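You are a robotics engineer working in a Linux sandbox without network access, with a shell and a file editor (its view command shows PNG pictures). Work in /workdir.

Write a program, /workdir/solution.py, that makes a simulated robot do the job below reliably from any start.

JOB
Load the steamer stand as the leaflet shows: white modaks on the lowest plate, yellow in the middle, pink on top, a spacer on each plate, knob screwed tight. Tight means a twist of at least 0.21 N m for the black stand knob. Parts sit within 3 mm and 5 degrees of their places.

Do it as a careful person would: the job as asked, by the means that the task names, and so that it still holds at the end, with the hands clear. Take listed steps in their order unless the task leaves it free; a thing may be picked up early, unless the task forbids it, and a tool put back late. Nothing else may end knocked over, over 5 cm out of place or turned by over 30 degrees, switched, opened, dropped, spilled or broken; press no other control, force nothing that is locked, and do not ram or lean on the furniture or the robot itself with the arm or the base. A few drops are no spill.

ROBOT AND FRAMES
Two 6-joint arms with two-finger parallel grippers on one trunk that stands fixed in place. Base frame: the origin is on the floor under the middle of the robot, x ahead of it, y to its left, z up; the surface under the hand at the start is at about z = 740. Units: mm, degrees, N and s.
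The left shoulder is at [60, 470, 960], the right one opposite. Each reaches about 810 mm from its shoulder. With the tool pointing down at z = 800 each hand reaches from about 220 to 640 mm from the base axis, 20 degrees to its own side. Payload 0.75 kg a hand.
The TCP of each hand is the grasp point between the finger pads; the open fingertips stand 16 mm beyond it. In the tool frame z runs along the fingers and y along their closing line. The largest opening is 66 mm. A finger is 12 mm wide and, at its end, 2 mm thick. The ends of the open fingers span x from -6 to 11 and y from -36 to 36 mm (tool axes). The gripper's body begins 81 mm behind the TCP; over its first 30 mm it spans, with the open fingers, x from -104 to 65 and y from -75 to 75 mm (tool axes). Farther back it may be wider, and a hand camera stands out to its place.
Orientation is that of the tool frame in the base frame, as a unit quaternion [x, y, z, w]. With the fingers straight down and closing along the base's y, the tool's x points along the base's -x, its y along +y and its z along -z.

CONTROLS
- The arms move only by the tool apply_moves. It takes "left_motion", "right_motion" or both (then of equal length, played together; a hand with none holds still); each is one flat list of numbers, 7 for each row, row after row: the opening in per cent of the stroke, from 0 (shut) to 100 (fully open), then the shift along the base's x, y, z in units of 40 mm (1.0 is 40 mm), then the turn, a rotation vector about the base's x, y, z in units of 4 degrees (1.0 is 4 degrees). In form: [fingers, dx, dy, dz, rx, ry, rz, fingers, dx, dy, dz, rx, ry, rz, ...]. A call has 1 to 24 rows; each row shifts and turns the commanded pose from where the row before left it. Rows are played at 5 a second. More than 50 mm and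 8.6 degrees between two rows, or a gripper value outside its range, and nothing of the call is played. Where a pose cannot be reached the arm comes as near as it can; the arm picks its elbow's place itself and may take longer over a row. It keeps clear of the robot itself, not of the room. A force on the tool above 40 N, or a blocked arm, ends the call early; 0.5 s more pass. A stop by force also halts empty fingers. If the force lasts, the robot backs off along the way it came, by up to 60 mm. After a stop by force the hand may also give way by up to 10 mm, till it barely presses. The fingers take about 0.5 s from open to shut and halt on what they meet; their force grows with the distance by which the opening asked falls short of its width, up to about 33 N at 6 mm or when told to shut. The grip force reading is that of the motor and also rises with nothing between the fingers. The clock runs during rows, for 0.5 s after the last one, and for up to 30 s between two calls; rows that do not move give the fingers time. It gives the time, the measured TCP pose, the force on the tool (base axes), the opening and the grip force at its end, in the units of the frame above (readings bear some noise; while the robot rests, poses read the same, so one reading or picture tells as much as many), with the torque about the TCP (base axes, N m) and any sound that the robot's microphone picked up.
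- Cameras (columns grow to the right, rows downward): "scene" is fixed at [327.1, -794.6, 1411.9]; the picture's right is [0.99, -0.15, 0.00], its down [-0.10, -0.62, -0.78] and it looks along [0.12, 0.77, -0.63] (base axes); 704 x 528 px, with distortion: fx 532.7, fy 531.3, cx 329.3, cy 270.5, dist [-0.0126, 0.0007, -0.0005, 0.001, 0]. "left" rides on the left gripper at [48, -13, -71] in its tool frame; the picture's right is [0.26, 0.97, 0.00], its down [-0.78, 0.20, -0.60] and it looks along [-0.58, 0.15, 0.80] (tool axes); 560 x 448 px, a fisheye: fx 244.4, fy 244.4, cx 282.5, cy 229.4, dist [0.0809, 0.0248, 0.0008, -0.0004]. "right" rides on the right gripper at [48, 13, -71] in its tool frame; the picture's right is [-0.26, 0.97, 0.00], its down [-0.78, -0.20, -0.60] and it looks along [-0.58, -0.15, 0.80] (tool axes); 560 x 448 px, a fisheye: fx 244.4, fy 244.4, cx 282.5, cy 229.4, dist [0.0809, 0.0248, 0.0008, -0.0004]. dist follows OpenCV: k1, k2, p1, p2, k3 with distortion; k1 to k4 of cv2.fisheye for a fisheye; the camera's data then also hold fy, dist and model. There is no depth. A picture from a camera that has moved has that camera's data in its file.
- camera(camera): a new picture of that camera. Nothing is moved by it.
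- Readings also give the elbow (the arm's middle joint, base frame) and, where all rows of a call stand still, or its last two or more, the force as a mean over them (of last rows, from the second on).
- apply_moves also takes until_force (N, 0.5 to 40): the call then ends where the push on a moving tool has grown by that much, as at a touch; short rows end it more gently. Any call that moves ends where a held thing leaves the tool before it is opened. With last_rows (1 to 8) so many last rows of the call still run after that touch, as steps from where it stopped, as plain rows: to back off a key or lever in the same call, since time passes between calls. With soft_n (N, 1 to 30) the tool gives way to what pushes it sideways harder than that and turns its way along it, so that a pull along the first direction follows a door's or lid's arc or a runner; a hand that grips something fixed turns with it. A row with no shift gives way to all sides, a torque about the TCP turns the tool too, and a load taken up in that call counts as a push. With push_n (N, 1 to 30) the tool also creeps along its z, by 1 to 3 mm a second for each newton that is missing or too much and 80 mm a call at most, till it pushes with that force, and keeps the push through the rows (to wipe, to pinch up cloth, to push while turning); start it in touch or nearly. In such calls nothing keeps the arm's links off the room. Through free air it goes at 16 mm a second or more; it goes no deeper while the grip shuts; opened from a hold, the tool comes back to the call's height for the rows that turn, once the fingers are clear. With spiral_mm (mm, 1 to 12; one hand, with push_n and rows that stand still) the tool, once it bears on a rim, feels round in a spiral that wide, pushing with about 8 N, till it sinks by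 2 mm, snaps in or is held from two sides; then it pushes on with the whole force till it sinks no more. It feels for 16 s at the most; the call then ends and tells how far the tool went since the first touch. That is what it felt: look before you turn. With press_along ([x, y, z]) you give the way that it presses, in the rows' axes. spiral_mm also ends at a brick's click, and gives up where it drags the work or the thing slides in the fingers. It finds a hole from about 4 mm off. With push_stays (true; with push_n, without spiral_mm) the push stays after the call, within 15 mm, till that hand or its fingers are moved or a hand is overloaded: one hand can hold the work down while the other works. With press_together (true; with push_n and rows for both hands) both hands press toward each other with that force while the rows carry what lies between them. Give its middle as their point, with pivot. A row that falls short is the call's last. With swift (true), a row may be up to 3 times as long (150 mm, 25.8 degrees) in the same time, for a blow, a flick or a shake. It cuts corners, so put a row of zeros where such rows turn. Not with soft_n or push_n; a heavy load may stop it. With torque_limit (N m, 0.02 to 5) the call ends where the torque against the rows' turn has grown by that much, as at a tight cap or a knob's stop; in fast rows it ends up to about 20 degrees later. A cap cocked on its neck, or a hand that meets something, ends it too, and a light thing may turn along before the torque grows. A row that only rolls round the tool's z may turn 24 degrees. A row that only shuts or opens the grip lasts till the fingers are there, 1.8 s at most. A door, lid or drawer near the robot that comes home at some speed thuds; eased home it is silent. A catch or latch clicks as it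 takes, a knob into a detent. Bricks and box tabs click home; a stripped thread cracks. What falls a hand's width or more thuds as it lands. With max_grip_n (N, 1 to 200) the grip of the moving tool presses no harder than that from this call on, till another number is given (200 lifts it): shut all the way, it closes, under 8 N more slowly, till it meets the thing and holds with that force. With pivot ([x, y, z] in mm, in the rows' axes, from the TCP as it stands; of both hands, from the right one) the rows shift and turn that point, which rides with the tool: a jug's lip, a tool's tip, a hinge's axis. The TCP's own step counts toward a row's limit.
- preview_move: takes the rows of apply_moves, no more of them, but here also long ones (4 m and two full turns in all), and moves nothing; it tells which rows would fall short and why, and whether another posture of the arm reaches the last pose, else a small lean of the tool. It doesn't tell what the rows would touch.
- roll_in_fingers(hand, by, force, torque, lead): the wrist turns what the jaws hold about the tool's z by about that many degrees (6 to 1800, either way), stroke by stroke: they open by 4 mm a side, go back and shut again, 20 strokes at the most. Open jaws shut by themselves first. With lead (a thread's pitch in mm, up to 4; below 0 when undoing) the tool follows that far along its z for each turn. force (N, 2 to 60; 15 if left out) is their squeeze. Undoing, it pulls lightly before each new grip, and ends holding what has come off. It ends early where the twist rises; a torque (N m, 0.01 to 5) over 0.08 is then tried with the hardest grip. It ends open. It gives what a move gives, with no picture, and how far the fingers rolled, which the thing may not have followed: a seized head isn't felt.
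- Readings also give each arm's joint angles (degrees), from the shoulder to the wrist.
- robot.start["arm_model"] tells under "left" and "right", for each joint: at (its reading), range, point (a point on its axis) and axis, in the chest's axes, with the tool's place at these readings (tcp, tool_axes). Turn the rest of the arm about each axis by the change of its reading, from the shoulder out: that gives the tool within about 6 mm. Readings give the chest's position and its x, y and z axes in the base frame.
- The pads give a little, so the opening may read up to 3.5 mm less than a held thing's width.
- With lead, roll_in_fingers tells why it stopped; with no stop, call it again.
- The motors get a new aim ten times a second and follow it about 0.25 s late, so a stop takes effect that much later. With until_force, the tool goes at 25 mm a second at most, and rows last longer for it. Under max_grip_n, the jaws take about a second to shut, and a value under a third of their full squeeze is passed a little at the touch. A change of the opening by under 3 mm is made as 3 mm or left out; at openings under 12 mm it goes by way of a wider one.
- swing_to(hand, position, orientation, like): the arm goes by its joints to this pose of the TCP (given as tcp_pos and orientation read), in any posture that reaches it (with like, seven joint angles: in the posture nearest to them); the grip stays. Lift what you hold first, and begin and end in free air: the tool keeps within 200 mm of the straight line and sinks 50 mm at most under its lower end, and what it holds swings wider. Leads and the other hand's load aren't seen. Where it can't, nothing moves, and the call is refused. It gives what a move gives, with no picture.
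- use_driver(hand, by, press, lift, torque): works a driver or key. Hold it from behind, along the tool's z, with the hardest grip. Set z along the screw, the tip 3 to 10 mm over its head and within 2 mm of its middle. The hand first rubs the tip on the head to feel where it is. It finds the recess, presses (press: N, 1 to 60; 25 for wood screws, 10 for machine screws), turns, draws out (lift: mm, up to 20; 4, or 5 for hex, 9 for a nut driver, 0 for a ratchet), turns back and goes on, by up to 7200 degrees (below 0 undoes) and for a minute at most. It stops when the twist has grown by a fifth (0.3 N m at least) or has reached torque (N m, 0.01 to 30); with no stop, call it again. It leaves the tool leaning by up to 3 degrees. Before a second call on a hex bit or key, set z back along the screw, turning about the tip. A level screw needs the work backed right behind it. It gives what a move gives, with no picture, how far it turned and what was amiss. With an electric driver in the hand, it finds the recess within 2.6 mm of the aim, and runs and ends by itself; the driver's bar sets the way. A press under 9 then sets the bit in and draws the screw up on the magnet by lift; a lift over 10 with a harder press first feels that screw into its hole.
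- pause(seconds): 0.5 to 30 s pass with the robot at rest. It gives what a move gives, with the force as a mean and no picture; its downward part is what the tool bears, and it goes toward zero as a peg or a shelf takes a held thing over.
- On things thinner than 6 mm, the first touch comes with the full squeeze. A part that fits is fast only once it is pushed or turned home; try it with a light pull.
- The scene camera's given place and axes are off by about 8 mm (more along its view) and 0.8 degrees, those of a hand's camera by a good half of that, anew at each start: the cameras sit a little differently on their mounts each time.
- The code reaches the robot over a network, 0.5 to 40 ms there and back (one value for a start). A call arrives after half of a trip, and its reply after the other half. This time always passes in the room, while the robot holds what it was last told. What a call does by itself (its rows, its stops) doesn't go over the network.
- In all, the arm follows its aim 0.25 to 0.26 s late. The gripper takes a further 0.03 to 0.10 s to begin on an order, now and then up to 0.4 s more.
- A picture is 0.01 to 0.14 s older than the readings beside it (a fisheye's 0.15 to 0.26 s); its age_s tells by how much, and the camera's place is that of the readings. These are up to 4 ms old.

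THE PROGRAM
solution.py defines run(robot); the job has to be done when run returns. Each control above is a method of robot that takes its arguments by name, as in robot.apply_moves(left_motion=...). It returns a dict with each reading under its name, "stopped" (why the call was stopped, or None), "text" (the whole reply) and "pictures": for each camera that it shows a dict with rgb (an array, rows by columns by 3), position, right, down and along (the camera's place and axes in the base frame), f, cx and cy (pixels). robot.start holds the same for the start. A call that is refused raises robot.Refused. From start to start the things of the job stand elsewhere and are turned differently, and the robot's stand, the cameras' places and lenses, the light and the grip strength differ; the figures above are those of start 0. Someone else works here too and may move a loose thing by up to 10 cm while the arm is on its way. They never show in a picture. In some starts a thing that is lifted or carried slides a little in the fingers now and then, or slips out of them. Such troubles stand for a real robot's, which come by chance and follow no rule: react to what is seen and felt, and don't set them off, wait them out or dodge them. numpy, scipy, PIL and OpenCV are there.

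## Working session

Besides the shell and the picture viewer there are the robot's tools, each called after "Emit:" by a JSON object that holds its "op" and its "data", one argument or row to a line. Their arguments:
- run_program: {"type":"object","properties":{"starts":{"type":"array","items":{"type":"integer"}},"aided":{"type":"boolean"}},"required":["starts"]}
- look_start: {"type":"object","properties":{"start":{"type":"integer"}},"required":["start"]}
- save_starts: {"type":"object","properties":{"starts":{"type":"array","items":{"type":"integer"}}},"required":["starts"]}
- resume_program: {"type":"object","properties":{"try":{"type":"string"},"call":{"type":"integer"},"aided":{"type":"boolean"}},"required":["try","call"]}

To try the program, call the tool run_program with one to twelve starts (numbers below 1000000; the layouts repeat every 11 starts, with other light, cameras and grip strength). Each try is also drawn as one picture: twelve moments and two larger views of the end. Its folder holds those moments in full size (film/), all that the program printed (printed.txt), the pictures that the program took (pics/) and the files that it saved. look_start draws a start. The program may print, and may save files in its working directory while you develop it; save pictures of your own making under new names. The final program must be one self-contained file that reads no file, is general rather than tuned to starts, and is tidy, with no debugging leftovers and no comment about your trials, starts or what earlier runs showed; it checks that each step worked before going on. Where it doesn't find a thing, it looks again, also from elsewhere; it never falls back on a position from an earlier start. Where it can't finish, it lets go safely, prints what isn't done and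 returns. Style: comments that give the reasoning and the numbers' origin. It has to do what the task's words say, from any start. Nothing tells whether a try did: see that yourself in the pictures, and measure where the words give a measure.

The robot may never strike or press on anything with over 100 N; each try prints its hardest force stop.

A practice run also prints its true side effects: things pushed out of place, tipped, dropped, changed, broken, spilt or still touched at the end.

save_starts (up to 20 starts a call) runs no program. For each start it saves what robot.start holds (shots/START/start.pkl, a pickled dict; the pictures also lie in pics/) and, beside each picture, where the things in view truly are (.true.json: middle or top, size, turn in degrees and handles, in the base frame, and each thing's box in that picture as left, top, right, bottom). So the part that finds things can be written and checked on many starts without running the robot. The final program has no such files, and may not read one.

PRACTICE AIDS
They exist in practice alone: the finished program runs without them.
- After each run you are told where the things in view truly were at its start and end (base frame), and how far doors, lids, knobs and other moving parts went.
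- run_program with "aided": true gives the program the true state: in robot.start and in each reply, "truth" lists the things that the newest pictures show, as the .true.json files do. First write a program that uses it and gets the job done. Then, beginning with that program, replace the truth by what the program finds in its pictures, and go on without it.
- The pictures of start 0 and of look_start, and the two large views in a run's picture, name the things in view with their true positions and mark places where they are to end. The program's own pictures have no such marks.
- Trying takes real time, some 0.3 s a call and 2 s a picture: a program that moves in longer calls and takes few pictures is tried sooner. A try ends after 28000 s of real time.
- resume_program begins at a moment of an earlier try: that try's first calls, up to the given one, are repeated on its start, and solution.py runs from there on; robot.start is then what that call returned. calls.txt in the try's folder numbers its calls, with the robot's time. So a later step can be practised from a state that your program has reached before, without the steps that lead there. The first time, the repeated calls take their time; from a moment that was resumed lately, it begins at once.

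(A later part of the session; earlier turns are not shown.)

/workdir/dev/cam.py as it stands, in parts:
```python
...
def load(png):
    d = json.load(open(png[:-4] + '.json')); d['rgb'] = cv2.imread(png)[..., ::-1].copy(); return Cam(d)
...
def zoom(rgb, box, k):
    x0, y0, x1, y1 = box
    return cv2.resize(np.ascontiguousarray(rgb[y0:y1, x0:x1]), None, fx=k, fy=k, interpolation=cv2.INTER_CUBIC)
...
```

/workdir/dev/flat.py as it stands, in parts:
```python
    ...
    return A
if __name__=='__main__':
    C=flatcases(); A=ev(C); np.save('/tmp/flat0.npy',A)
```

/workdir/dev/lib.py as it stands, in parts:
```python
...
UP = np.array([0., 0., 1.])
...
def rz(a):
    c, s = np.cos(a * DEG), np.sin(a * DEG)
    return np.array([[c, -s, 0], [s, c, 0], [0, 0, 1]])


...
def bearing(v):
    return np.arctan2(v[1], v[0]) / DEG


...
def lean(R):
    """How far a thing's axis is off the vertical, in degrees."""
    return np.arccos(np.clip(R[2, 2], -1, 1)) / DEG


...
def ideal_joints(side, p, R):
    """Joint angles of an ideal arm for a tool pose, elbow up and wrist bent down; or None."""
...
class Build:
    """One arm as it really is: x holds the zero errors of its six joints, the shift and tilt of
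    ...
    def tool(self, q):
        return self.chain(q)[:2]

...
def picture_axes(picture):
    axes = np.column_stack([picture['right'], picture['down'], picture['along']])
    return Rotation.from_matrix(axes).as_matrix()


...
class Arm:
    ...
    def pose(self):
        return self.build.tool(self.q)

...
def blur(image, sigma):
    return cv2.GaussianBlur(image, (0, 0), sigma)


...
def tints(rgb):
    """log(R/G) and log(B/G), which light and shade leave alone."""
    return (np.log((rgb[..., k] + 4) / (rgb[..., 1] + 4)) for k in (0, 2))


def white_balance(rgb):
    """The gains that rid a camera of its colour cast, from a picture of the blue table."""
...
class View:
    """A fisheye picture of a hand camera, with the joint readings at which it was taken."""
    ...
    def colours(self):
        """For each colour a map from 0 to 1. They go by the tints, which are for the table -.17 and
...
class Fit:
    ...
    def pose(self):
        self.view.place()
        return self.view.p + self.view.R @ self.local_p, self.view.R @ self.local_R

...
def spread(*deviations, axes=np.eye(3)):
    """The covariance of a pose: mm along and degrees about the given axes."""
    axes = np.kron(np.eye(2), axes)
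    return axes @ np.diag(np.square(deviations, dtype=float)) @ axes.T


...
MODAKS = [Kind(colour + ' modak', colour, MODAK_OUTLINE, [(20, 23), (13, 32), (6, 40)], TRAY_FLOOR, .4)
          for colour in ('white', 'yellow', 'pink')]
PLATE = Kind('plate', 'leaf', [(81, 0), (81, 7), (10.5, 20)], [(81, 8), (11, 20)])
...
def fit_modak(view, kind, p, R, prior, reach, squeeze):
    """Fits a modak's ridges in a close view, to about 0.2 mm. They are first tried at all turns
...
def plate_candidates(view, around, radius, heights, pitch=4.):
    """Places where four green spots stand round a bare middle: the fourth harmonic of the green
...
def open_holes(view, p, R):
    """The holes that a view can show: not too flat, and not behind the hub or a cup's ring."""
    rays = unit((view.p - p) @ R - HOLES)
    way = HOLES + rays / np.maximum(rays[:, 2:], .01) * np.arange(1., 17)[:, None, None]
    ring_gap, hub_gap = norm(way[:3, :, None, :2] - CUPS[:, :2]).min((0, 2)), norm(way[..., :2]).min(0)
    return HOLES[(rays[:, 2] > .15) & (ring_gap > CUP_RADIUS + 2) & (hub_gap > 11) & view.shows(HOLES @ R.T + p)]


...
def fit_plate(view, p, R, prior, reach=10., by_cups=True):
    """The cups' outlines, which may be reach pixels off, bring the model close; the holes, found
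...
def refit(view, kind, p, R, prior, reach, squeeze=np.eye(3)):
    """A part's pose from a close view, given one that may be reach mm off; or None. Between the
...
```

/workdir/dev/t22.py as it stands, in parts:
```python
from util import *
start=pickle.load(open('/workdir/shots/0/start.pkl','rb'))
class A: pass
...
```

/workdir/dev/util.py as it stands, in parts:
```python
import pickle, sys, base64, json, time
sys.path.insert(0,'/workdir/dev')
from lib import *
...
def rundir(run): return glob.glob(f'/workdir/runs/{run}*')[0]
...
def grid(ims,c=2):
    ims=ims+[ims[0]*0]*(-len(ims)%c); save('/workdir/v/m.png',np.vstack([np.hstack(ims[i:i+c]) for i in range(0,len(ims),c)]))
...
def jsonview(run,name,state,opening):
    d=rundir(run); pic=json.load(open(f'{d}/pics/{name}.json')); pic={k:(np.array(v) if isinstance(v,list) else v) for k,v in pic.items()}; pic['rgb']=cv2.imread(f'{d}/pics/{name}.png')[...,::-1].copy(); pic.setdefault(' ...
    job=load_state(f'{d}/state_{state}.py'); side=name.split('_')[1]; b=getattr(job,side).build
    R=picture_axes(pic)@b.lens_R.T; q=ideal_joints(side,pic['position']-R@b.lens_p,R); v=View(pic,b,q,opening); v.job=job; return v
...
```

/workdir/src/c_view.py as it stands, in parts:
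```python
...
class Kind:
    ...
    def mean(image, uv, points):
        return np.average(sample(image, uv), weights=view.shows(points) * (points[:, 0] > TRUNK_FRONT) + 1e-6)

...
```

View /workdir/v/m.png

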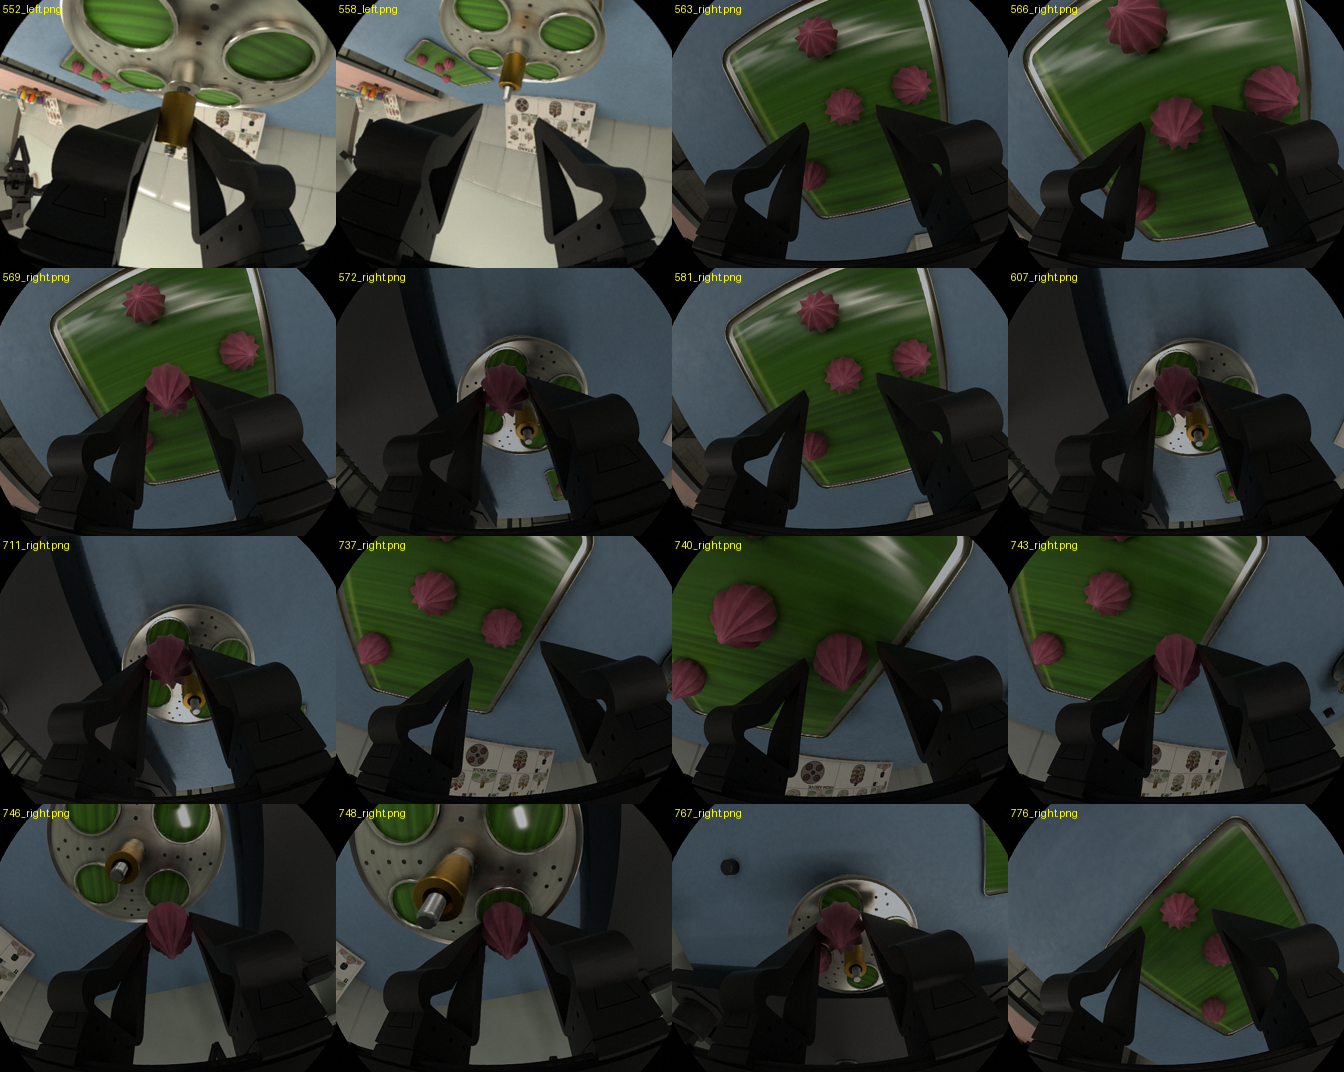

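```bash
cd /workdir && cat src/a_geom.py | sed -n 1,216p; grep -n "def refit" -A32 src/*.py
```

```text
"""Loads the modak steamer stand.

The leaflet's order is: plate, spacer and four modaks on each of three levels (white, yellow,
pink), then the knob. The left hand threads plates, spacers and knob on the rod; the right hand
sets the modaks in their cups and screws the knob tight. All places are measured with the hand
cameras, after both arms have been calibrated on the plates. Each step is checked by sight or
feel, and taken up again after a mishap. Units are mm, degrees, N and N m.
"""

import contextlib
import functools
import heapq
import itertools
import time

import cv2
import numpy as np
from scipy.linalg import block_diag
from scipy.ndimage import map_coordinates
from scipy.optimize import linear_sum_assignment
from scipy.spatial.transform import Rotation

DEG = np.pi / 180
UP = np.array([0., 0., 1.])
TABLE = 740.
TRUNK_FRONT, TRUNK_TOP = 215., 855.   # the robot's own base beside the table, with 15 mm to spare


class Trouble(Exception):
    """A step that cannot be finished; the text says why."""


# ---------------------------------------------------------------- geometry

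def rx(a):
    c, s = np.cos(a * DEG), np.sin(a * DEG)
    return np.array([[1, 0, 0], [0, c, -s], [0, s, c]])


def ry(a):
    c, s = np.cos(a * DEG), np.sin(a * DEG)
    return np.array([[c, 0, s], [0, 1, 0], [-s, 0, c]])


def rz(a):
    c, s = np.cos(a * DEG), np.sin(a * DEG)
    return np.array([[c, -s, 0], [s, c, 0], [0, 0, 1]])


def turn(vector):
    """The matrix of a rotation vector in degrees."""
    return cv2.Rodrigues(np.asarray(vector, float) * DEG)[0]


def rotvec(R):
    return Rotation.from_matrix(R).as_rotvec(degrees=True)


def skew(v):
    return np.array([[0, -v[2], v[1]], [v[2], 0, -v[0]], [-v[1], v[0], 0]])


def norm(v):
    return np.linalg.norm(v, axis=-1)


def unit(v):
    return v / np.maximum(norm(v), 1e-9)[..., None]


def wrap(angle, period=360.):
    return (angle + period / 2) % period - period / 2


def bearing(v):
    return np.arctan2(v[1], v[0]) / DEG


def toward(heading):
    return rz(heading)[:, 0]


def lean(R):
    """How far a thing's axis is off the vertical, in degrees."""
    return np.arccos(np.clip(R[2, 2], -1, 1)) / DEG


def at_height(p, z):
    return np.array([p[0], p[1], z], float)


def pointing(heading, tilt, roll=0.):
    """Tool orientation: fingers down, their tips swung out by tilt toward heading."""
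    return rz(heading) @ ry(180 - tilt) @ rz(roll)


def ring(radius, z, n):
    a = np.arange(n) * 2 * np.pi / n
    return np.column_stack([radius * np.cos(a), radius * np.sin(a), np.full(n, float(z))])


# -------------------------------------------------------------- kinematics
# Link lengths and ranges are those of robot.start["arm_model"]. The left arm's
# first, fourth and sixth joints count the other way round.

SHOULDER = {'left': np.array([60., 470., 960.]), 'right': np.array([60., -470., 960.])}
JOINT_SIGN = {'left': np.array([-1, 1, 1, -1, 1, -1.]), 'right': np.ones(6)}
UPPER_ARM, FOREARM, HAND = np.array([59.55, 0., 300.]), 300., 199.8
WRIST_TO_TOOL = np.array([[0, 0, 1], [0, 1, 0], [-1, 0, 0.]])
JOINT_LOW = np.array([-175, -104, 2, -175, -105, -175.])
JOINT_HIGH = np.array([175, 70, 178, 175, 126, 175.])


def chain(side, q):
    """TCP, tool axes, and a point and the axis of each joint, for an ideal arm."""
    R1 = rz(q[0])
    R2 = R1 @ ry(q[1])
    R3 = R2 @ ry(q[2] - 90)
    R4 = R3 @ rx(q[3])
    R5 = R4 @ ry(q[4])
    shoulder = SHOULDER[side]
    elbow = shoulder + R2 @ UPPER_ARM
    wrist = elbow + R3[:, 0] * FOREARM
    return (wrist + R5[:, 0] * HAND, R5 @ rx(q[5]) @ WRIST_TO_TOOL,
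            np.array([shoulder, shoulder, elbow, wrist, wrist, wrist]),
            np.array([UP, R1[:, 1], R1[:, 1], R3[:, 0], R4[:, 1], R5[:, 0]]))


def jacobian(points, axes, at):
    """Shift of the point at (mm) and turn (degrees) for a degree about each axis."""
    return np.vstack([np.cross(axes, at - points).T * DEG, axes.T])


def ideal_joints(side, p, R):
    """Joint angles of an ideal arm for a tool pose, elbow up and wrist bent down; or None."""
    w = p - R[:, 2] * HAND - SHOULDER[side]
    upper = norm(UPPER_ARM)
    c = (w @ w - upper ** 2 - FOREARM ** 2) / (2 * upper * FOREARM)
    if abs(c) > 1:
        return None
    bend, crank = np.arccos(c), np.arctan2(UPPER_ARM[0], UPPER_ARM[2])
    rise = np.arctan2(FOREARM * np.sin(bend), upper + FOREARM * c)
    q1, q2, q3 = bearing(w), (np.arctan2(norm(w[:2]), w[2]) - rise - crank) / DEG, (bend + crank) / DEG
    M = (rz(q1) @ ry(q2 + q3 - 90)).T @ R @ WRIST_TO_TOOL.T
    return np.array([q1, q2, q3, np.arctan2(M[1, 0], -M[2, 0]) / DEG,
                     np.arccos(np.clip(M[0, 0], -1, 1)) / DEG, np.arctan2(M[0, 1], M[0, 2]) / DEG])


def read_joints(side, reply):
    """Joint readings come in tenths of a degree; the TCP and elbow readings sharpen them."""
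    q = np.array(reply[side + '_joint angles'])[[0, 1, 3, 4, 5, 6]] * JOINT_SIGN[side]
    p, R, points, axes = chain(side, q)
    J = jacobian(points, axes, p)
    read_R = Rotation.from_quat(reply[side + '_orientation']).as_matrix()
    rows = [J[:3] / .1, J[3:] / .05, jacobian(points, axes, points[2])[:3] * [1, 1, 0, 0, 0, 0] / .1,
            np.eye(6) / .035]
    gaps = [(reply[side + '_tcp_pos'] - p) / .1, rotvec(read_R @ R.T) / .05,
            (reply[side + '_elbow'] - points[2]) / .1, np.zeros(6)]
    return q + np.linalg.lstsq(np.vstack(rows), np.concatenate(gaps), rcond=None)[0]


class Build:
    """One arm as it really is: x holds the zero errors of its six joints, the shift and tilt of
    its mount, and the shift and turn of its camera on the hand."""

    # Spread of these errors: the hand lies 2 to 6 degrees and a centimetre or two off its
    # readings, the camera about 5 mm and half a degree off its given place.
    SPREAD = np.array([1.5, 1.5, 2, 3, 3, 3, 10, 10, 8, .4, .4, 4, 4, 4, .5, .5, .5])

    def __init__(self, side, start):
        self.side = side
        self.x = np.zeros(len(self.SPREAD))
        p, R = chain(side, read_joints(side, start))[:2]
        picture = start['pictures'][side]
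        self.lens_p = (picture['position'] - p) @ R
        self.lens_R = R.T @ picture_axes(picture)
        self.balance = white_balance(picture['rgb'])

    def base(self):
        tilt = turn([*self.x[9:11], 0])
        return SHOULDER[self.side] + self.x[6:9] - tilt @ SHOULDER[self.side], tilt

    def chain(self, q):
        p, R, points, axes = chain(self.side, q + self.x[:6])
        shift, tilt = self.base()
        return tilt @ p + shift, tilt @ R, points @ tilt.T + shift, axes @ tilt.T

    def tool(self, q):
        return self.chain(q)[:2]

    def joints(self, p, R):
        """The readings at which the tool truly has this pose, or None."""
        shift, tilt = self.base()
        q = ideal_joints(self.side, (p - shift) @ tilt, tilt.T @ R)
        return None if q is None else q - self.x[:6]

    def lens(self):
        """The camera's pose in the tool frame."""
        return self.lens_p + self.x[11:14], turn(self.x[14:17]) @ self.lens_R

    def camera(self, q):
        """The camera's pose in the room, and how it shifts and turns with each entry of x."""
        p, R, points, axes = self.chain(q)
        lens_p, lens_R = self.lens()
        eye = p + R @ lens_p
        J = np.zeros((6, len(self.x)))
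        J[:, :6] = jacobian(points, axes, eye)
        J[:3, 6:9] = np.eye(3)
        J[:, 9:11] = jacobian(points[:2], np.eye(3)[:2], eye)
        J[:3, 11:14] = J[3:, 14:17] = R
        return eye, R @ lens_R, J


def picture_axes(picture):
    axes = np.column_stack([picture['right'], picture['down'], picture['along']])
    return Rotation.from_matrix(axes).as_matrix()
src/f_room.py:14:def refit(view, kind, p, R, prior, reach, squeeze=np.eye(3)):
src/f_room.py-15-    """A part's pose from a close view, given one that may be reach mm off; or None. Between the
src/f_room.py-16-    fingers only a plate's nearest six holes may show, and a modak's colour is lost in the shade."""
src/f_room.py-17-    if kind is PLATE:
src/f_room.py-18-        far = np.clip(reach * view.focal[0] / norm(p - view.p), 6, 16)
src/f_room.py-19-        fits = [fit_plate(view, p, R, prior, *way) for way in ((5, False), (min(far, 12), False), (far, True))]
src/f_room.py-20-        least = 5 if len(open_holes(view, p, R)) > 7 else 4
src/f_room.py-21-        return max((fit for fit in fits if fit and fit.holes >= least), key=lambda fit: fit.holes, default=None)
src/f_room.py-22-    fit = (fit_modak(view, kind, p, R, prior, reach, squeeze) if kind in MODAKS
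src/f_room.py-23-           else fit_solid(view, kind, p, R, prior, reach))
src/f_room.py-24-    least = .2 if kind in MODAKS and norm(p - view.build.tool(view.q)[0]) < 40 else .6
src/f_room.py-25-    return fit if fit and fit.seen > .25 and fit.share > .25 and fit.fill > least else None
src/f_room.py-26-
src/f_room.py-27-
src/f_room.py-28-class Room:
src/f_room.py-29-    """The two arms and what is known of the things around them."""
src/f_room.py-30-
src/f_room.py-31-    # x, y, heading and tilt of the hand for views from above its half of the table; the first
src/f_room.py-32-    # is also where it waits. The right arm's are the mirror image.
src/f_room.py-33-    OVERVIEW = [(320, 400, -15, 0), (520, 400, -8, 15), (510, 150, -35, 15), (340, 110, -52, 5)]
src/f_room.py-34-    OVERVIEW_HEIGHT = ROD_TOP + 65
src/f_room.py-35-    GRID = np.arange(200., 900, 5), np.arange(-700., 700, 5)
src/f_room.py-36-
src/f_room.py-37-    def __init__(self, robot):
src/f_room.py-38-        self.robot = robot
src/f_room.py-39-        self.left, self.right = self.arms = [Arm(robot, side) for side in SHOULDER]
src/f_room.py-40-        self.loose, self.loaded = [], []
src/f_room.py-41-        self.bare = 0.   # for each place of the grid, whether the bare table has been seen there
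src/f_room.py-42-        self.whim, self.dice = 0., np.random.default_rng(0)
src/f_room.py-43-
src/f_room.py-44-    def all(self, kind):
src/f_room.py-45-        return [thing for thing in self.loose if thing.kind is kind]
src/f_room.py-46-
```

```bash
cd /workdir && cat > dev/u1.py <<'E'
import sys; sys.path.insert(0,'/workdir/dev')
from util import *
def rawview(run,name,opening):
    d=rundir(run); side=name.split('_')[1]
    def pic(name):
        p=json.load(open(f'{d}/pics/{name}.json')); p={k:(np.array(v) if isinstance(v,list) else v) for k,v in p.items()}; p['rgb']=cv2.imread(f'{d}/pics/{name}.png')[...,::-1].copy(); return p
    start=pickle.load(open('/workdir/shots/0/start.pkl','rb')); b=Build(side,start)
    b.balance=white_balance(pic('000_'+side)['rgb']); p=pic(name)
    R=picture_axes(p)@b.lens_R.T; q=ideal_joints(side,p['position']-R@b.lens_p,R)
    return View(p,b,q,opening)
if __name__=='__main__':
    ims=[]
    for name in '572_right','767_right','746_right':
        v=rawview('033_start52',name,33); print(name,v.p,v.build.balance)
        c=plate_candidates(v,np.array([322,-14,0]),80,[850,860,870,880,890]); print([(p,bearing(R[:,0])) for p,R in c])
        box=(170,80,470,340)
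        ims.append(zoom((v.rgb*1.6).clip(0,255).astype(np.uint8),box,2.2))
        ims.append(zoom(np.repeat(v.colours['leaf'][...,None]*255,3,2).astype(np.uint8),box,2.2))
    grid(ims[:4],2)
E
ls shots | head -30 | tr '\n' ' '; ls runs/033_start52/pics | head -4; python3 dev/u1.py
```

```text
0 1 10 2 3 4 5 6 7 8 9 000_left.json
000_left.png
000_right.json
000_right.png
572_right [ 310.8   71.5 1028.9] [1.01 1.   1.  ]
[(array([322., -10., 860.]), np.float64(19.545325522786488))]
767_right [ 397.6   -0.8 1028.2] [1.01 1.   1.  ]
[]
746_right [ 287.9  -19.8 1009. ] [1.01 1.   1.  ]
[(array([326.,  10., 860.]), np.float64(17.732965776097895)), (array([398., -22., 850.]), np.float64(15.818666036392433))]
```

View /workdir/v/m.png

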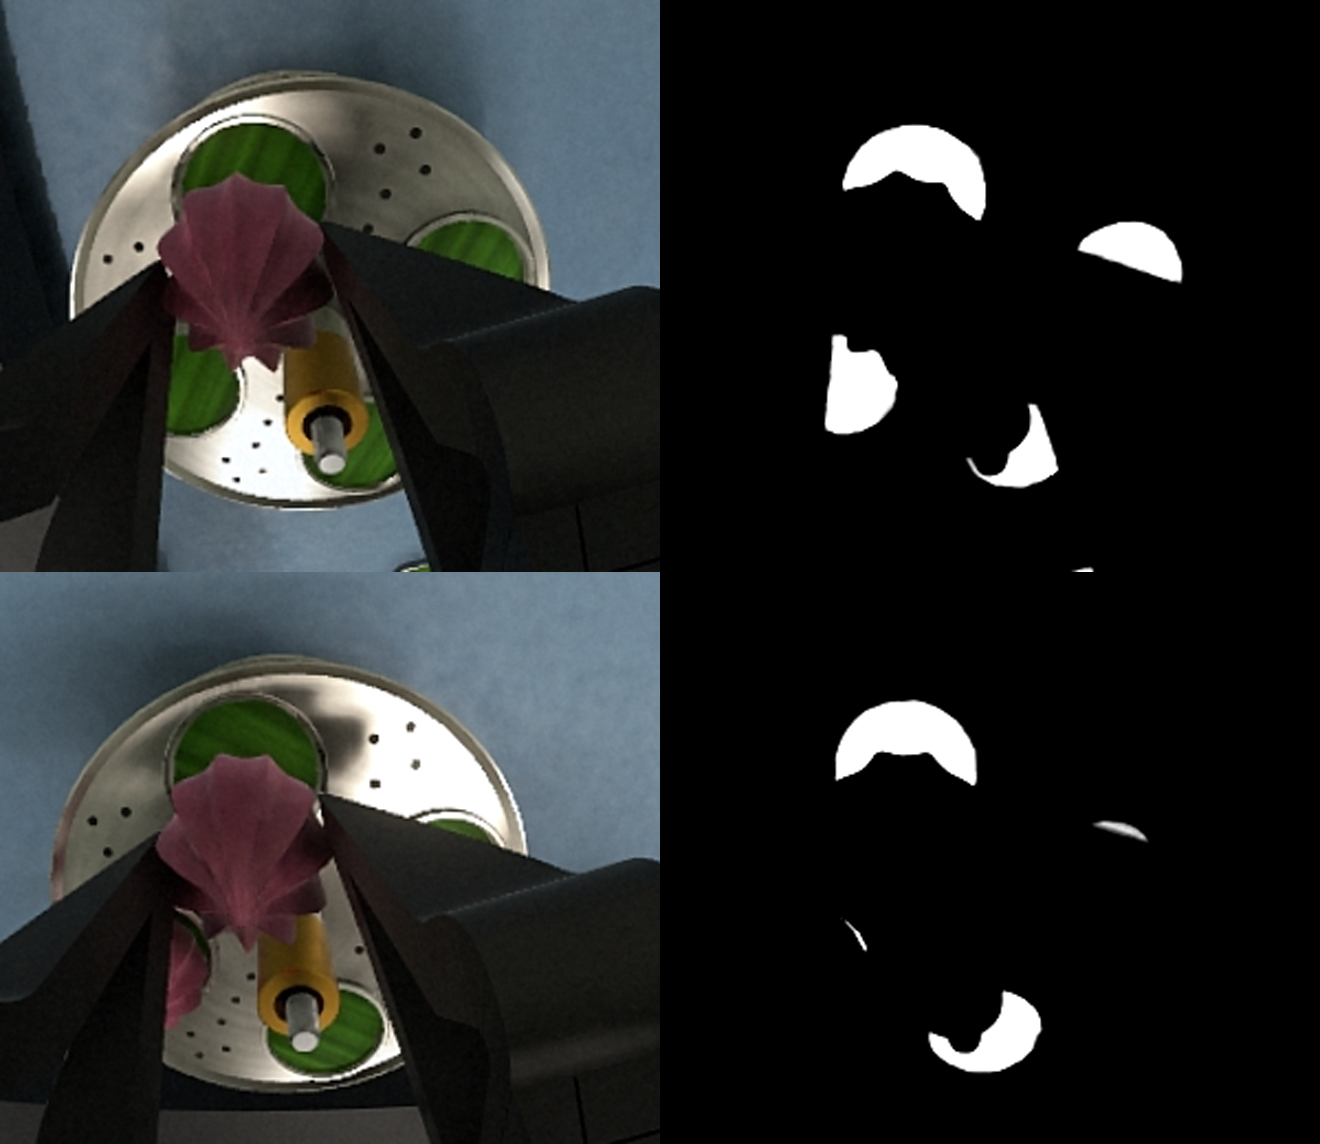

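```bash
cd /workdir && cat > dev/u2.py <<'E'
import sys; sys.path.insert(0,'/workdir/dev')
from u1 import *
ims=[]
for name in '572_right','607_right','641_right','675_right','711_right','767_right','801_right','836_right','869_right','905_right','907_right','913_right':
    v=rawview('033_start52',name,33)
    best=None
    for z in (860,870,880):
      for dx in (-12,0,12):
        for dy in (-12,0,12):
          f=fit_plate(v,np.array([322+dx,-10+dy,z]),rz(19),spread(10,10,10,3,3,6),14,True)
          if f and (not best or f.holes>best.holes): best=f
    p,R=best.pose(); print(name,p,bearing(R[:,0]),lean(R),best.holes,len(open_holes(v,p,R)))
    f=refit(v,PLATE,p,R,spread(4,4,4,.7,.7,4),7); print('   refit',f and f.holes)
    tp,tR=v.build.tool(v.q)
    f=fit_modak(v,MODAKS[2],tp+tR@[2.5,0,8]-14.5*UP,np.eye(3),spread(3,3,3,4,4,5),6,tR@np.diag([1,33/37,1])@tR.T)
    print('   modak',f and np.array([f.seen,f.share,f.fill]))
E
python3 dev/u2.py
```

```text
572_right [315.98  -9.81 860.22] 20.116199027139242 2.933039759712685 3 13
   refit None
   modak [0.78 0.43 0.85]
607_right [326.95  -6.95 870.32] 27.19614823316034 1.8796150776986458 2 13
   refit None
   modak [0.78 0.47 0.83]
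641_right [318.88 -10.18 864.15] 17.058886759447894 1.9089960015536132 2 11
   refit None
   modak [0.78 0.43 0.79]
675_right [316.53 -21.25 863.29] 5.86428757460106 5.686695005953092 3 11
   refit None
   modak [0.8  0.51 0.82]
711_right [318.31  -9.97 864.07] 17.139764498822178 1.8443119209450995 3 12
   refit None
   modak [0.75 0.44 0.87]
767_right [312.23  -5.77 862.34] 17.425927144689705 1.442793576731951 3 15
   refit None
   modak [0.83 0.53 0.77]
801_right [298.02 -23.23 845.89] 7.379589122143144 2.729160691938601 3 19
   refit None
   modak [0.83 0.43 0.72]
836_right [300.53 -36.14 858.99] 16.680566045116752 7.906326480916704 3 13
   refit None
   modak [0.83 0.51 0.73]
869_right [315.4  -10.37 872.9 ] 13.054943482561164 6.917195211387026 3 17
   refit None
   modak [0.81 0.49 0.79]
905_right [305.92  -9.87 853.22] 12.902058523932697 3.348440096599599 5 13
   refit 5
   modak [0.88 0.56 0.77]Traceback (most recent call last):
  File "/workdir/dev/u2.py", line 12, in <module>
    p,R=best.pose(); print(name,p,bearing(R[:,0]),lean(R),best.holes,len(open_holes(v,p,R)))
        ^^^^^^^^^
AttributeError: 'NoneType' object has no attribute 'pose'
```

```bash
cd /workdir && cat src/b_arm.py | sed -n 1,179p; sed -n 46,168p src/f_room.py
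```

```text
# ------------------------------------------------------------ moving an arm

class Arm:
    """Moves one arm to true poses in spite of its soft joints and their friction.

    A joint moves only once its command leads it by the friction's dead band, on top of the sag
    under gravity. So each joint's command leads in the way it has to go, and at the end of a
    move falls back to the middle of the band, where the joint stays put.
    """

    BAND = np.array([.25, .7, .4, .16, .16, .28])      # degrees of lag in a slow move
    SCATTER = np.array([.1, .12, .25, .17, .17, .2])   # how far from its aim a joint then stops
    STROKE = 66.

    def __init__(self, robot, side):
        self.robot, self.side = robot, side
        self.build = Build(side, robot.start)
        self.grip = 100.
        self.payload = 0.
        # The part in the fingers, its pose in the tool frame, and where and how it was taken.
        self.held = self.hold = self.origin = None
        self.bias = np.zeros(6)
        self.command, self.adrift = None, True
        self.note(robot.start)

    def note(self, reply):
        self.reply = reply
        self.q = read_joints(self.side, reply)
        self.opening = reply[self.side + '_opening']
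        return reply

    def pose(self):
        return self.build.tool(self.q)

    def sag(self, q):
        """Degrees that each joint hangs below its command: lever arms times stiffness."""
        p, _, points, axes = chain(self.side, q)
        elbow, wrist, tip = (np.cross(at - points, -UP) @ axes.T for at in (points[2], points[3], p))
        own = np.array([0, 2.2 * elbow[1, 1] + 1.43 * tip[1, 1], 1.95 * wrist[2, 2],
                        2.4 * tip[3, 3], 2.4 * tip[4, 4], 0])
        return (own + self.payload * np.array([0, 2.2, 3, 8, 8, 0]) * np.diag(tip)) / 1000 - self.bias

    def call(self, control, **arguments):
        try:
            return self.note(control(**arguments))
        except self.robot.Refused as refusal:
            self.adrift = True
            raise Trouble(f'a move of the {self.side} arm was refused: {refusal}') from None

    def anchor(self):
        """Rows are steps from a commanded pose that is never reported: set it outright."""
        p, R = chain(self.side, self.q - self.sag(self.q))[:2]
        self.call(self.robot.swing_to, hand=self.side, position=p.tolist(),
                  orientation=Rotation.from_matrix(R).as_quat().tolist())
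        self.command, self.adrift = (p, R), False

    def play(self, commands, **options):
        """Sends joint commands as rows. After a stop the arm holds its place, under a command that
        can only be guessed."""
        for first in range(0, len(commands), 24):
            rows, last = [], self.command
            for q in commands[first:first + 24]:
                p, R = chain(self.side, q)[:2]
                rows += [self.grip, *((p - last[0]) / 40), *(rotvec(R @ last[1].T) / 4)]
                last = p, R
            options[self.side + '_motion'] = [float(v) for v in rows]
            stopped = self.call(self.robot.apply_moves, **options)['stopped']
            if stopped:
                self.command, self.adrift = chain(self.side, self.q - self.sag(self.q))[:2], True
                raise Trouble(f'the {self.side} arm was stopped: {stopped}')
            self.command = last

    def follow(self, path, free=True):
        """Leads the joints along a path of readings, one a row. In free air the miss at its end
        is due to the sag alone, and is learned."""
        start, commands, lead = self.q, [], np.zeros(6)
        for before, q in zip([start, *path], path):
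            lead = np.where(np.abs(q - before) > 1e-3, np.sign(q - before), lead)
            commands.append(q - self.sag(q) + lead * self.BAND)
        commands += [commands[-1]] * 2 + [path[-1] - self.sag(path[-1])]
        self.play(commands)
        if free and not self.adrift:
            self.bias += .3 * np.abs(lead) * np.clip(path[-1] - self.q, -.6, .6)

    def joints(self, p, R):
        q = self.build.joints(p, R)
        if q is None or np.any(q < JOINT_LOW) or np.any(q > JOINT_HIGH):
            raise Trouble(f'the {self.side} arm cannot reach {np.round(p)}')
        return q

    def paced(self, waypoints, speed):
        """Rows along joint waypoints, speeding up and slowing down gently. A row makes at most
        speed mm and a fifth as many degrees, which leaves room for the lead within its limits."""
        waypoints = np.array(waypoints)
        poses = [chain(self.side, q)[:2] for q in waypoints]
        steps = [max(norm(b[0] - a[0]), 5 * norm(rotvec(b[1] @ a[1].T)), 2.5 * np.abs(v - u).max(), 1e-6)
                 for a, b, u, v in zip(poses, poses[1:], waypoints, waypoints[1:])]
        length = np.r_[0, np.cumsum(steps)]
        n = int(np.ceil(length[-1] / speed)) + (4 if length[-1] > 4 else 0)
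        rate = np.minimum(np.minimum(np.arange(1, n + 1), np.arange(n, 0, -1) - .5), 3.5)
        marks = np.cumsum(rate) / rate.sum() * length[-1]
        return list(np.column_stack([np.interp(marks, length, joint) for joint in waypoints.T]))

    def line(self, p, R=None, speed=25., free=True):
        """Moves the TCP in a straight line."""
        p0, R0 = self.pose()
        swing = np.zeros(3) if R is None else rotvec(R @ R0.T)
        n = int(max(norm(p - p0) / 10, norm(swing) / 3)) + 1
        way = [self.joints(p0 + (p - p0) * k / n, turn(swing * k / n) @ R0) for k in range(1, n + 1)]
        self.follow(self.paced([self.q, *way], speed), free)

    def sweep(self, way, speed=30.):
        """Moves by the joints through the waypoints; for free air only."""
        fine = [q for a, b in zip(way, way[1:]) for q in np.linspace(a, b, int(np.abs(b - a).max() / 4) + 2)[1:]]
        self.follow(self.paced([self.q, *fine], speed))

    def miss(self, p, R, point=np.zeros(3)):
        """How far a point of the tool and the tool's axes are from their places at pose p, R."""
        now_p, now_R = self.pose()
        return np.r_[p + R @ point - now_p - now_R @ point, rotvec(R @ now_R.T)]

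    def nudge(self, p, R, tolerance, point=np.zeros(3), free=True):
        """One small step toward a pose. Each joint that moves adds its scatter, so only the
        set of joints moves that promises the least miss."""
        scale = 1 / np.array(tolerance, float)[[0, 0, 1, 2, 2, 3]]
        now_p, now_R, points, axes = self.build.chain(self.q)
        J = jacobian(points, axes, now_p + now_R @ point) * scale[:, None]
        miss, options = self.miss(p, R, point) * scale, []
        for used in itertools.product([0., 1.], repeat=6):
            A = J * used
            step = np.linalg.solve(A.T @ A + .02 * np.eye(6), A.T @ miss)
            options.append((np.sum((miss - A @ step) ** 2) + .5 * np.sum((A * self.SCATTER) ** 2), step))
        step = min(options[1:], key=lambda option: option[0])[1]
        n = int(norm((J @ step / scale)[:3]) / 2) + 1
        self.follow([self.q + step * k / n for k in range(1, n + 1)], free)

    def settle(self, p, R, tolerance=(.7, 1.5, 1., 2.), point=np.zeros(3), tries=8):
        """Nudges till the miss is within tolerance: mm across, mm in height, degrees of lean,
        degrees about the vertical."""
        for left in range(tries, -1, -1):
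            miss = self.miss(p, R, point)
            if np.all(np.array([norm(miss[:2]), abs(miss[2]), norm(miss[3:5]), abs(miss[5])]) < tolerance):
                return True
            if left:
                self.nudge(p, R, tolerance, point)
        return False

    def sink(self, depth, wiggle=0.):
        """Goes down by the shoulder alone, so that no other joint adds its scatter. A wiggle of
        so many mm, once round in eight rows, keeps the swing and the elbow from sticking, so that
        a funnel can steer the hand."""
        p, _, points, axes = self.build.chain(self.q)
        J, n = jacobian(points, axes, p), 16 if wiggle else int(abs(depth) / 1.5) + 1
        share = np.arange(1, n + 1) / n
        path = np.tile(self.q, (n, 1))
        path[:, 0] += wiggle * np.sin(4 * np.pi * share) / norm(J[:2, 0])
        path[:, 1] -= depth * share / J[2, 1]
        path[:, 2] += wiggle * np.cos(4 * np.pi * share) * (share < 1) / norm(J[:3, 2])
        self.follow(list(path), False)

    def roll(self, to, pace, stance):
        """Turns the last joint alone by pace degrees a row, the others being commanded to stance.
        Gives the twist then read about that joint's axis."""
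        angles = np.linspace(self.q[5], to, int(abs(to - self.q[5]) / pace) + 2)
        self.play([np.r_[stance[:5], angle] for angle in [*angles, to]])
        return -chain(self.side, self.q)[1][:, 2] @ self.reply[self.side + '_moment']

    def look(self):
        """A picture is a quarter of a second old, so the arm first comes to rest."""
        time.sleep(.4)
        return View(self.robot.camera(camera=self.side)['pictures'][self.side], self.build, self.q, self.opening)

    def fingers(self, width, rows=4, **options):
        """Opens or shuts to this width in mm while the arm rests."""
        self.grip = float(np.clip(100 * width / self.STROKE, 0, 100))
        self.play([self.q - self.sag(self.q)] * rows, **options)
        return self.opening

    def columns(self, *without):
        """Till the stand is found, anything may be as high as its rod."""
        unknown = [] if self.all(STAND) else [[0, 0, 2000, ROD_TOP]]
        return unknown + [column for thing in self.loose + self.loaded if thing not in without
                          for column in thing.columns()]

    def shape(self, arm):
        carried = arm.held.kind.underside @ arm.hold[1].T + arm.hold[0] if arm.held else ()
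        return hand_shape(arm.side, arm.opening, carried)

    def go(self, arm, p, R, margin=22.):
        if arm.adrift:
            arm.anchor()
        arm.sweep(route(arm, arm.joints(p, R), self.columns(), self.shape(arm), margin))

    def go_over(self, arm, x, y, heading, tilt):
        mirror = 1 if arm is self.left else -1
        self.go(arm, np.array([x, mirror * y, self.OVERVIEW_HEIGHT]), pointing(mirror * heading, tilt))

    def park(self, arm):
        """Hard pushes shift the commanded pose by a little, so it is set anew here."""
        self.go_over(arm, *self.OVERVIEW[0])
        arm.anchor()

    def overview(self, arm, shift=(0, 0, 0, 0)):
        views = []
        for place in self.OVERVIEW:
            self.go_over(arm, *np.add(place, shift))
            views.append(arm.look())
        return views

    def note(self, view):
        """Brings the map up to date: drops what the view shows to be gone, adds what it shows."""
        view.place()
        self.bare = np.maximum(self.bare, view.plan(view.colours['table'], *self.GRID, TABLE))
        for thing in list(self.loose):
            inside = thing.p + thing.kind.middle + ring(.6 * thing.kind.radius, 0, 12)
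            inside = inside[view.shows(inside)]
            if (len(inside) > 5 and norm((thing.p - view.p)[:2]) < 400
                    and sample(view.ground(thing.kind), view.project(inside)).mean() > .4):
                self.loose.remove(thing)
        stack = [column for thing in self.loaded for column in thing.columns()]
        for kind in KINDS:
            for fit in detect(view, kind):
                p, R = fit.pose()
                clash = [thing for thing in self.loose
                         if norm((thing.p - p)[:2]) < .8 * (thing.kind.radius + kind.radius)]
                if (gap(np.linspace(view.p, p + kind.middle, 40), stack) < 0
                        or any(KINDS.index(thing.kind) < min(KINDS.index(kind), 2) for thing in clash)):
                    continue
                thing = next((thing for thing in clash if thing.kind is kind), Thing(kind, p))
                thing.p, thing.R = at_height(p, kind.floor), rz(bearing(R[:, 0]))
                self.loose = [other for other in self.loose if other not in clash] + [thing]

    def search(self, arm, shift=(0, 0, 0, 0)):
        for view in self.overview(arm, shift):
            self.note(view)

    def find(self, arm, kind, wanted=1):
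        """The loose parts of a kind; if too few are known, it looks from two sets of places."""
        for shift in (0, 0, 0, 0), (-25, 50, 30, 0):
            if len(self.all(kind)) < wanted:
                self.search(arm, shift)
        if not self.all(kind):
            raise Trouble(f'no {kind.name} is in sight')
        return self.all(kind)

    # The readings put a hand centimetres off its true place, so both arms are first calibrated
    # on the plates, whose holes give a full pose in every view.

    def calibrate(self, survey, view):
        view.place()
        known = sum(other.build is view.build for other in survey.views) > 2
        for p, R in plate_candidates(view, view.p, 520, TABLE + np.array([0] if known else [-30, 0, 30])):
            fit = fit_plate(view, p, R, spread(30, 30, 30, 6, 6, 10))
            if fit and fit.holes >= 16:
                survey.add(fit)
        if view in survey.views:
            survey.solve(3)
            survey.split_moved(view)

    def vantage(self, arm, place, distance, heading, tilt, roll):
        """A hand pose that has a place in view above the fingers, leaning further if need be."""
        lens_p, lens_R = arm.build.lens()
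        for more in range(0, 45, 5):
            R = pointing(bearing(place - SHOULDER[arm.side]) + heading * (1 - more / 50), tilt + more, roll)
            p = place - (distance + 2 * more) * unit(R @ lens_R @ [0, -.3, 1]) - R @ lens_p
            if strain(arm.build.joints(p, R)) < .8 and gap(self.shape(arm) @ R.T + p, self.columns()) > 35:
                return p, R
        return None

    def survey(self):
        survey, views = Survey([arm.build for arm in self.arms]), []
        for arm in self.arms:
            self.park(arm)
        for arm in self.arms:
            views += self.overview(arm)
            self.park(arm)
            fingers = fit_fingers(views[-4:])
            if fingers:
                survey.fingers[arm.build] = fingers
            for view in views[-4:]:
                self.calibrate(survey, view)
        for view in views:
            self.note(view)
        if not survey.marks:
            raise Trouble('no plate is in sight')
        for arm in self.arms:
            wanted = [(0, 230, 0, 10, 0), (0, 220, 35, 35, 0), (0, 220, -35, 35, 0),
                      (0, 240, 0, 15, 90), (0, 240, 0, 15, -90), (0, 240, 0, 20, 150)]
            for rank, *wish in wanted + [(1, 200, 0, 30, 0), (2, 200, 0, 30, 0)] * (arm is self.left):
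                plates = sorted((plate.p for plate in self.all(PLATE)), key=lambda p: norm(p - SHOULDER[arm.side]))
                pose = rank < len(plates) and self.vantage(arm, plates[rank], *wish)
                if pose:
                    self.go(arm, *pose, 35)
                    views.append(arm.look())
                    self.calibrate(survey, views[-1])
                    self.note(views[-1])
            self.park(arm)
        self.loose, self.bare = [], 0.
        for view in views:
            self.note(view)
```

```bash
cd /workdir && python3 - <<'E'
import sys; sys.path.insert(0,'/workdir/dev')
from u1 import *
v=rawview('033_start52','572_right',33)
for x,y in (415,133),(380,149),(425,170),(385,193),(108,259),(139,247),(268,423),(256,445),(226,460):
    i,j=int(round(170+x/2.2-.5)),int(round(80+y/2.2-.5)); P=v.gray[j-4:j+5,i-4:i+5]; print(P.min().round(1),np.median(P).round(1))
print('finger', v.gray[300:320,400:420].mean(), v.gray[230:240,360:380].mean(), v.gray[230:240,360:380].max())
E
grep -n "around" src/c_view.py | head; ls dev/*.py | tail -30 | tr '\n' ' '; cat dev/flat.py | head -40
```

```text
6.4 50.8
7.0 44.1
5.0 51.8
8.0 43.1
8.0 102.0
2.3 109.4
9.0 158.2
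18.4 159.5
12.4 156.8
finger 7.9590735 12.933078 30.095953
376:def spots(view, kind, around, radius, pitch=2.5):
382:    xs, ys = (np.arange(c - radius - t[-1], c + radius + t[-1], pitch) for c in around[:2])
386:    return [p for p in places if norm(p[:2] - around[:2]) < radius and view.shows(p + kind.middle)]
389:def plate_candidates(view, around, radius, heights, pitch=4.):
397:    xs, ys = (np.arange(c - radius - 92, c + radius + 93, pitch) for c in around[:2])
407:        if norm(p[:2] - around[:2]) < radius and all(
439:        around = shade[np.abs(norm(patch - patch[j, i]) - 3.2) < .3]
441:                and around.min() > min(.6 * around.max(), 1.25 * shade[j, i]) > 20):
dev/t49.py dev/t5.py dev/t50.py dev/t51.py dev/t52.py dev/t53.py dev/t54.py dev/t55.py dev/t56.py dev/t6.py dev/t60.py dev/t61.py dev/t62.py dev/t63.py dev/t64.py dev/t65.py dev/t66.py dev/t67.py dev/t68.py dev/t69.py dev/t7.py dev/t70.py dev/t8.py dev/t9.py dev/u1.py dev/u2.py dev/util.py dev/xlib.py dev/xp.py dev/z_dev.py import sys,inspect; sys.path.insert(0,'/workdir/dev')
from solid import *
import lib
runs=[r for r in RUNS if r[:3] in ('027','028','029','030','031')]
def flatcases():
    out=[]
    for r in runs:
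        try: L,F=runlog(r)
        except Exception: continue
        hover=None
        for f in F:
            if f[1] is PLATE and f[0] in L and (f[6].startswith('check_hold') or f[6].startswith('sight<take')):
                if f[5]==9: hover=f; first=True; continue
                if f[6].startswith('sight') and first or f[6]=='check_hold<take': out.append((r,f))
                first=False
    return out
def ev(C):
    rows=[]
    for r,f in C:
        v=getview(r,f[0]); fit=lib.refit(v,*f[1:6]); ahead=unit(at_height(f[2]-v.p,0))
        e=fit.pose()[0]-f[2] if fit else np.full(3,np.nan)
        rows.append((f[6].startswith('sight'),((v.p-f[2])@f[3])[2],e@ahead,e@np.cross(UP,ahead),e[2],fit.holes if fit else 0))
    A=np.array(rows)
    for s in (1,0):
        B=A[A[:,0]==s]; ok=B[:,5]>0; print('sight' if s else 'hold ',len(B),'nofit',(~ok).sum(),'mean',B[ok,2:5].mean(0),'sd',B[ok,2:5].std(0),'max',np.abs(B[ok,2:5]).max(0),'holes',np.percentile(B[ok,5],[0,5,25,50]),'cam z',np.percentile(B[:,1],[0,10,50,100]))
    return A
if __name__=='__main__':
    C=flatcases(); A=ev(C); np.save('/tmp/flat0.npy',A)
```

```bash
cd /workdir && python3 - <<'E'
import sys; sys.path.insert(0,'/workdir/dev')
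from util import *
seen={}
def level(f):
    rgb=cv2.imread(f)[...,::-1]; red,blue=tints(blur(rgb.astype(np.float32),1.5)); t=(blue-red>.1)&(rgb[...,2]>30)
    return np.median(rgb[...,2][t]) if t.mean()>.05 else np.nan
for d in sorted(glob.glob('runs/*')):
    n=int(d.split('start')[-1])
    if int(d[5:8])<24: continue
    row=[]
    for s in 'left','right':
        fs=sorted(glob.glob(f'{d}/pics/*_{s}.png'))
        if len(fs)<20: break
        L=np.array([level(f) for f in fs[::4]]); row+= [L[0],*np.nanpercentile(L,[5,50,95])]
    if len(row)==8: seen[n]=row
for n,r in sorted(seen.items()): print(n,np.array(r).astype(int))
E
```

```text
1 [127 112 132 144 129 115 131 152]
2 [147 128 150 168 143 104 134 153]
3 [152 134 152 175 151 117 135 147]
4 [136 124 134 154 162 136 163 179]
5 [147 118 142 160 143 118 134 149]
6 [ 97  91 113 121 128 101 114 135]
7 [137 116 153 170 145 118 133 145]
8 [134 128 142 160 152 131 140 158]
9 [168 153 174 194 113  96 105 113]
10 [158 130 152 163 155 133 153 167]
11 [153 129 163 179 166 140 155 179]
13 [165  54 153 180 180 142 172 194]
15 [131 112 132 143 142 115 132 149]
17 [164 128 161 182 199 138 173 204]
18 [135  93 143 162 126 110 119 136]
20 [110  87 113 123 128  90 114 129]
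22 [195  41 195 213 206 169 191 212]
23 [158 150 167 188 152 102 129 150]
24 [161 135 161 173 184 147 169 182]
25 [126 117 142 162 120 103 116 137]
26 [140 130 155 165 183 148 158 182]
27 [145 116 147 160 183 146 163 178]
28 [153 141 154 173 154 125 145 162]
33 [204  38 176 201 202 158 198 215]
34 [139 126 147 162 159  67 143 164]
35 [121 108 144 156 150 113 132 149]
36 [166 141 166 182 181 137 156 182]
37 [164 136 162 179 146 122 135 155]
38 [160 136 157 176 153 138 149 159]
39 [166 163 168 182 151 122 140 150]
40 [152 107 160 176 162 110 162 176]
41 [151 127 144 160 166 124 152 169]
42 [175 111 173 195 180 139 168 184]
43 [162 122 170 192 137 128 141 162]
44 [147 131 152 168 174 143 163 173]
45 [-9223372036854775808                  138                  138                  138                  183                  127                  150                  170]
46 [143 123 152 170 145 116 144 155]
47 [149 124 153 172 145 120 131 144]
48 [163 135 162 178 153 136 152 163]
49 [232  38 193 241 178 136 179 197]
50 [145 131 148 157 149 111 128 147]
51 [169 141 169 180 177 142 166 182]
52 [137 132 146 154  95  76  84  93]
53 [133 113 150 167 160 121 152 163]
54 [138 109 143 171 156 115 153 163]
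55 [148 139 156 173 145 121 134 145]
56 [166 151 171 189 177 140 155 175]<stdin>:16: RuntimeWarning: invalid value encountered in cast
```

```bash
cd /workdir && python3 - <<'E'
import sys; sys.path.insert(0,'/workdir/dev')
from util import *
seen={}
for d in sorted(glob.glob('runs/*')):
    n=int(d.split('start')[-1])
    if int(d[5:8])<24 or not glob.glob(d+'/pics/000_left.png'): continue
    seen[n]=d
ims=[]
for n,d in sorted(seen.items()):
    row=[]
    for s in 'left','right':
        rgb=cv2.imread(f'{d}/pics/000_{s}.png')[...,::-1]; red,blue=tints(blur(rgb.astype(np.float32),1.5)); t=(blue-red>.1)&(rgb[...,2]>60)
        ok=rgb[...,2]>40
        row+=[t.mean(),*np.percentile((blue-red)[ok],[50,75,90,97]),*white_balance(rgb)[[0,2]]]
        if n in (45,49,52,13): ims.append(cv2.resize(rgb,(336,269)))
    if row[0]<.2 or row[7]<.2 or min(row[3],row[10])<.2 or n==52: print(n,np.array(row))
grid(ims,4)
E
```

```text
25 [0.46 0.21 0.25 0.27 0.28 1.01 1.05 0.36 0.12 0.17 0.2  0.21 0.97 1.08]
45 [0.02 0.02 0.07 0.09 0.1  0.92 1.1  0.39 0.03 0.22 0.26 0.27 0.98 1.05]
49 [ 0.4   0.07  0.33  0.38  0.4   1.05  0.98  0.14 -0.01  0.03  0.39  0.41  1.06  0.95]
52 [0.46 0.2  0.26 0.27 0.28 1.   1.03 0.38 0.26 0.3  0.33 0.34 1.01 1.  ]
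```

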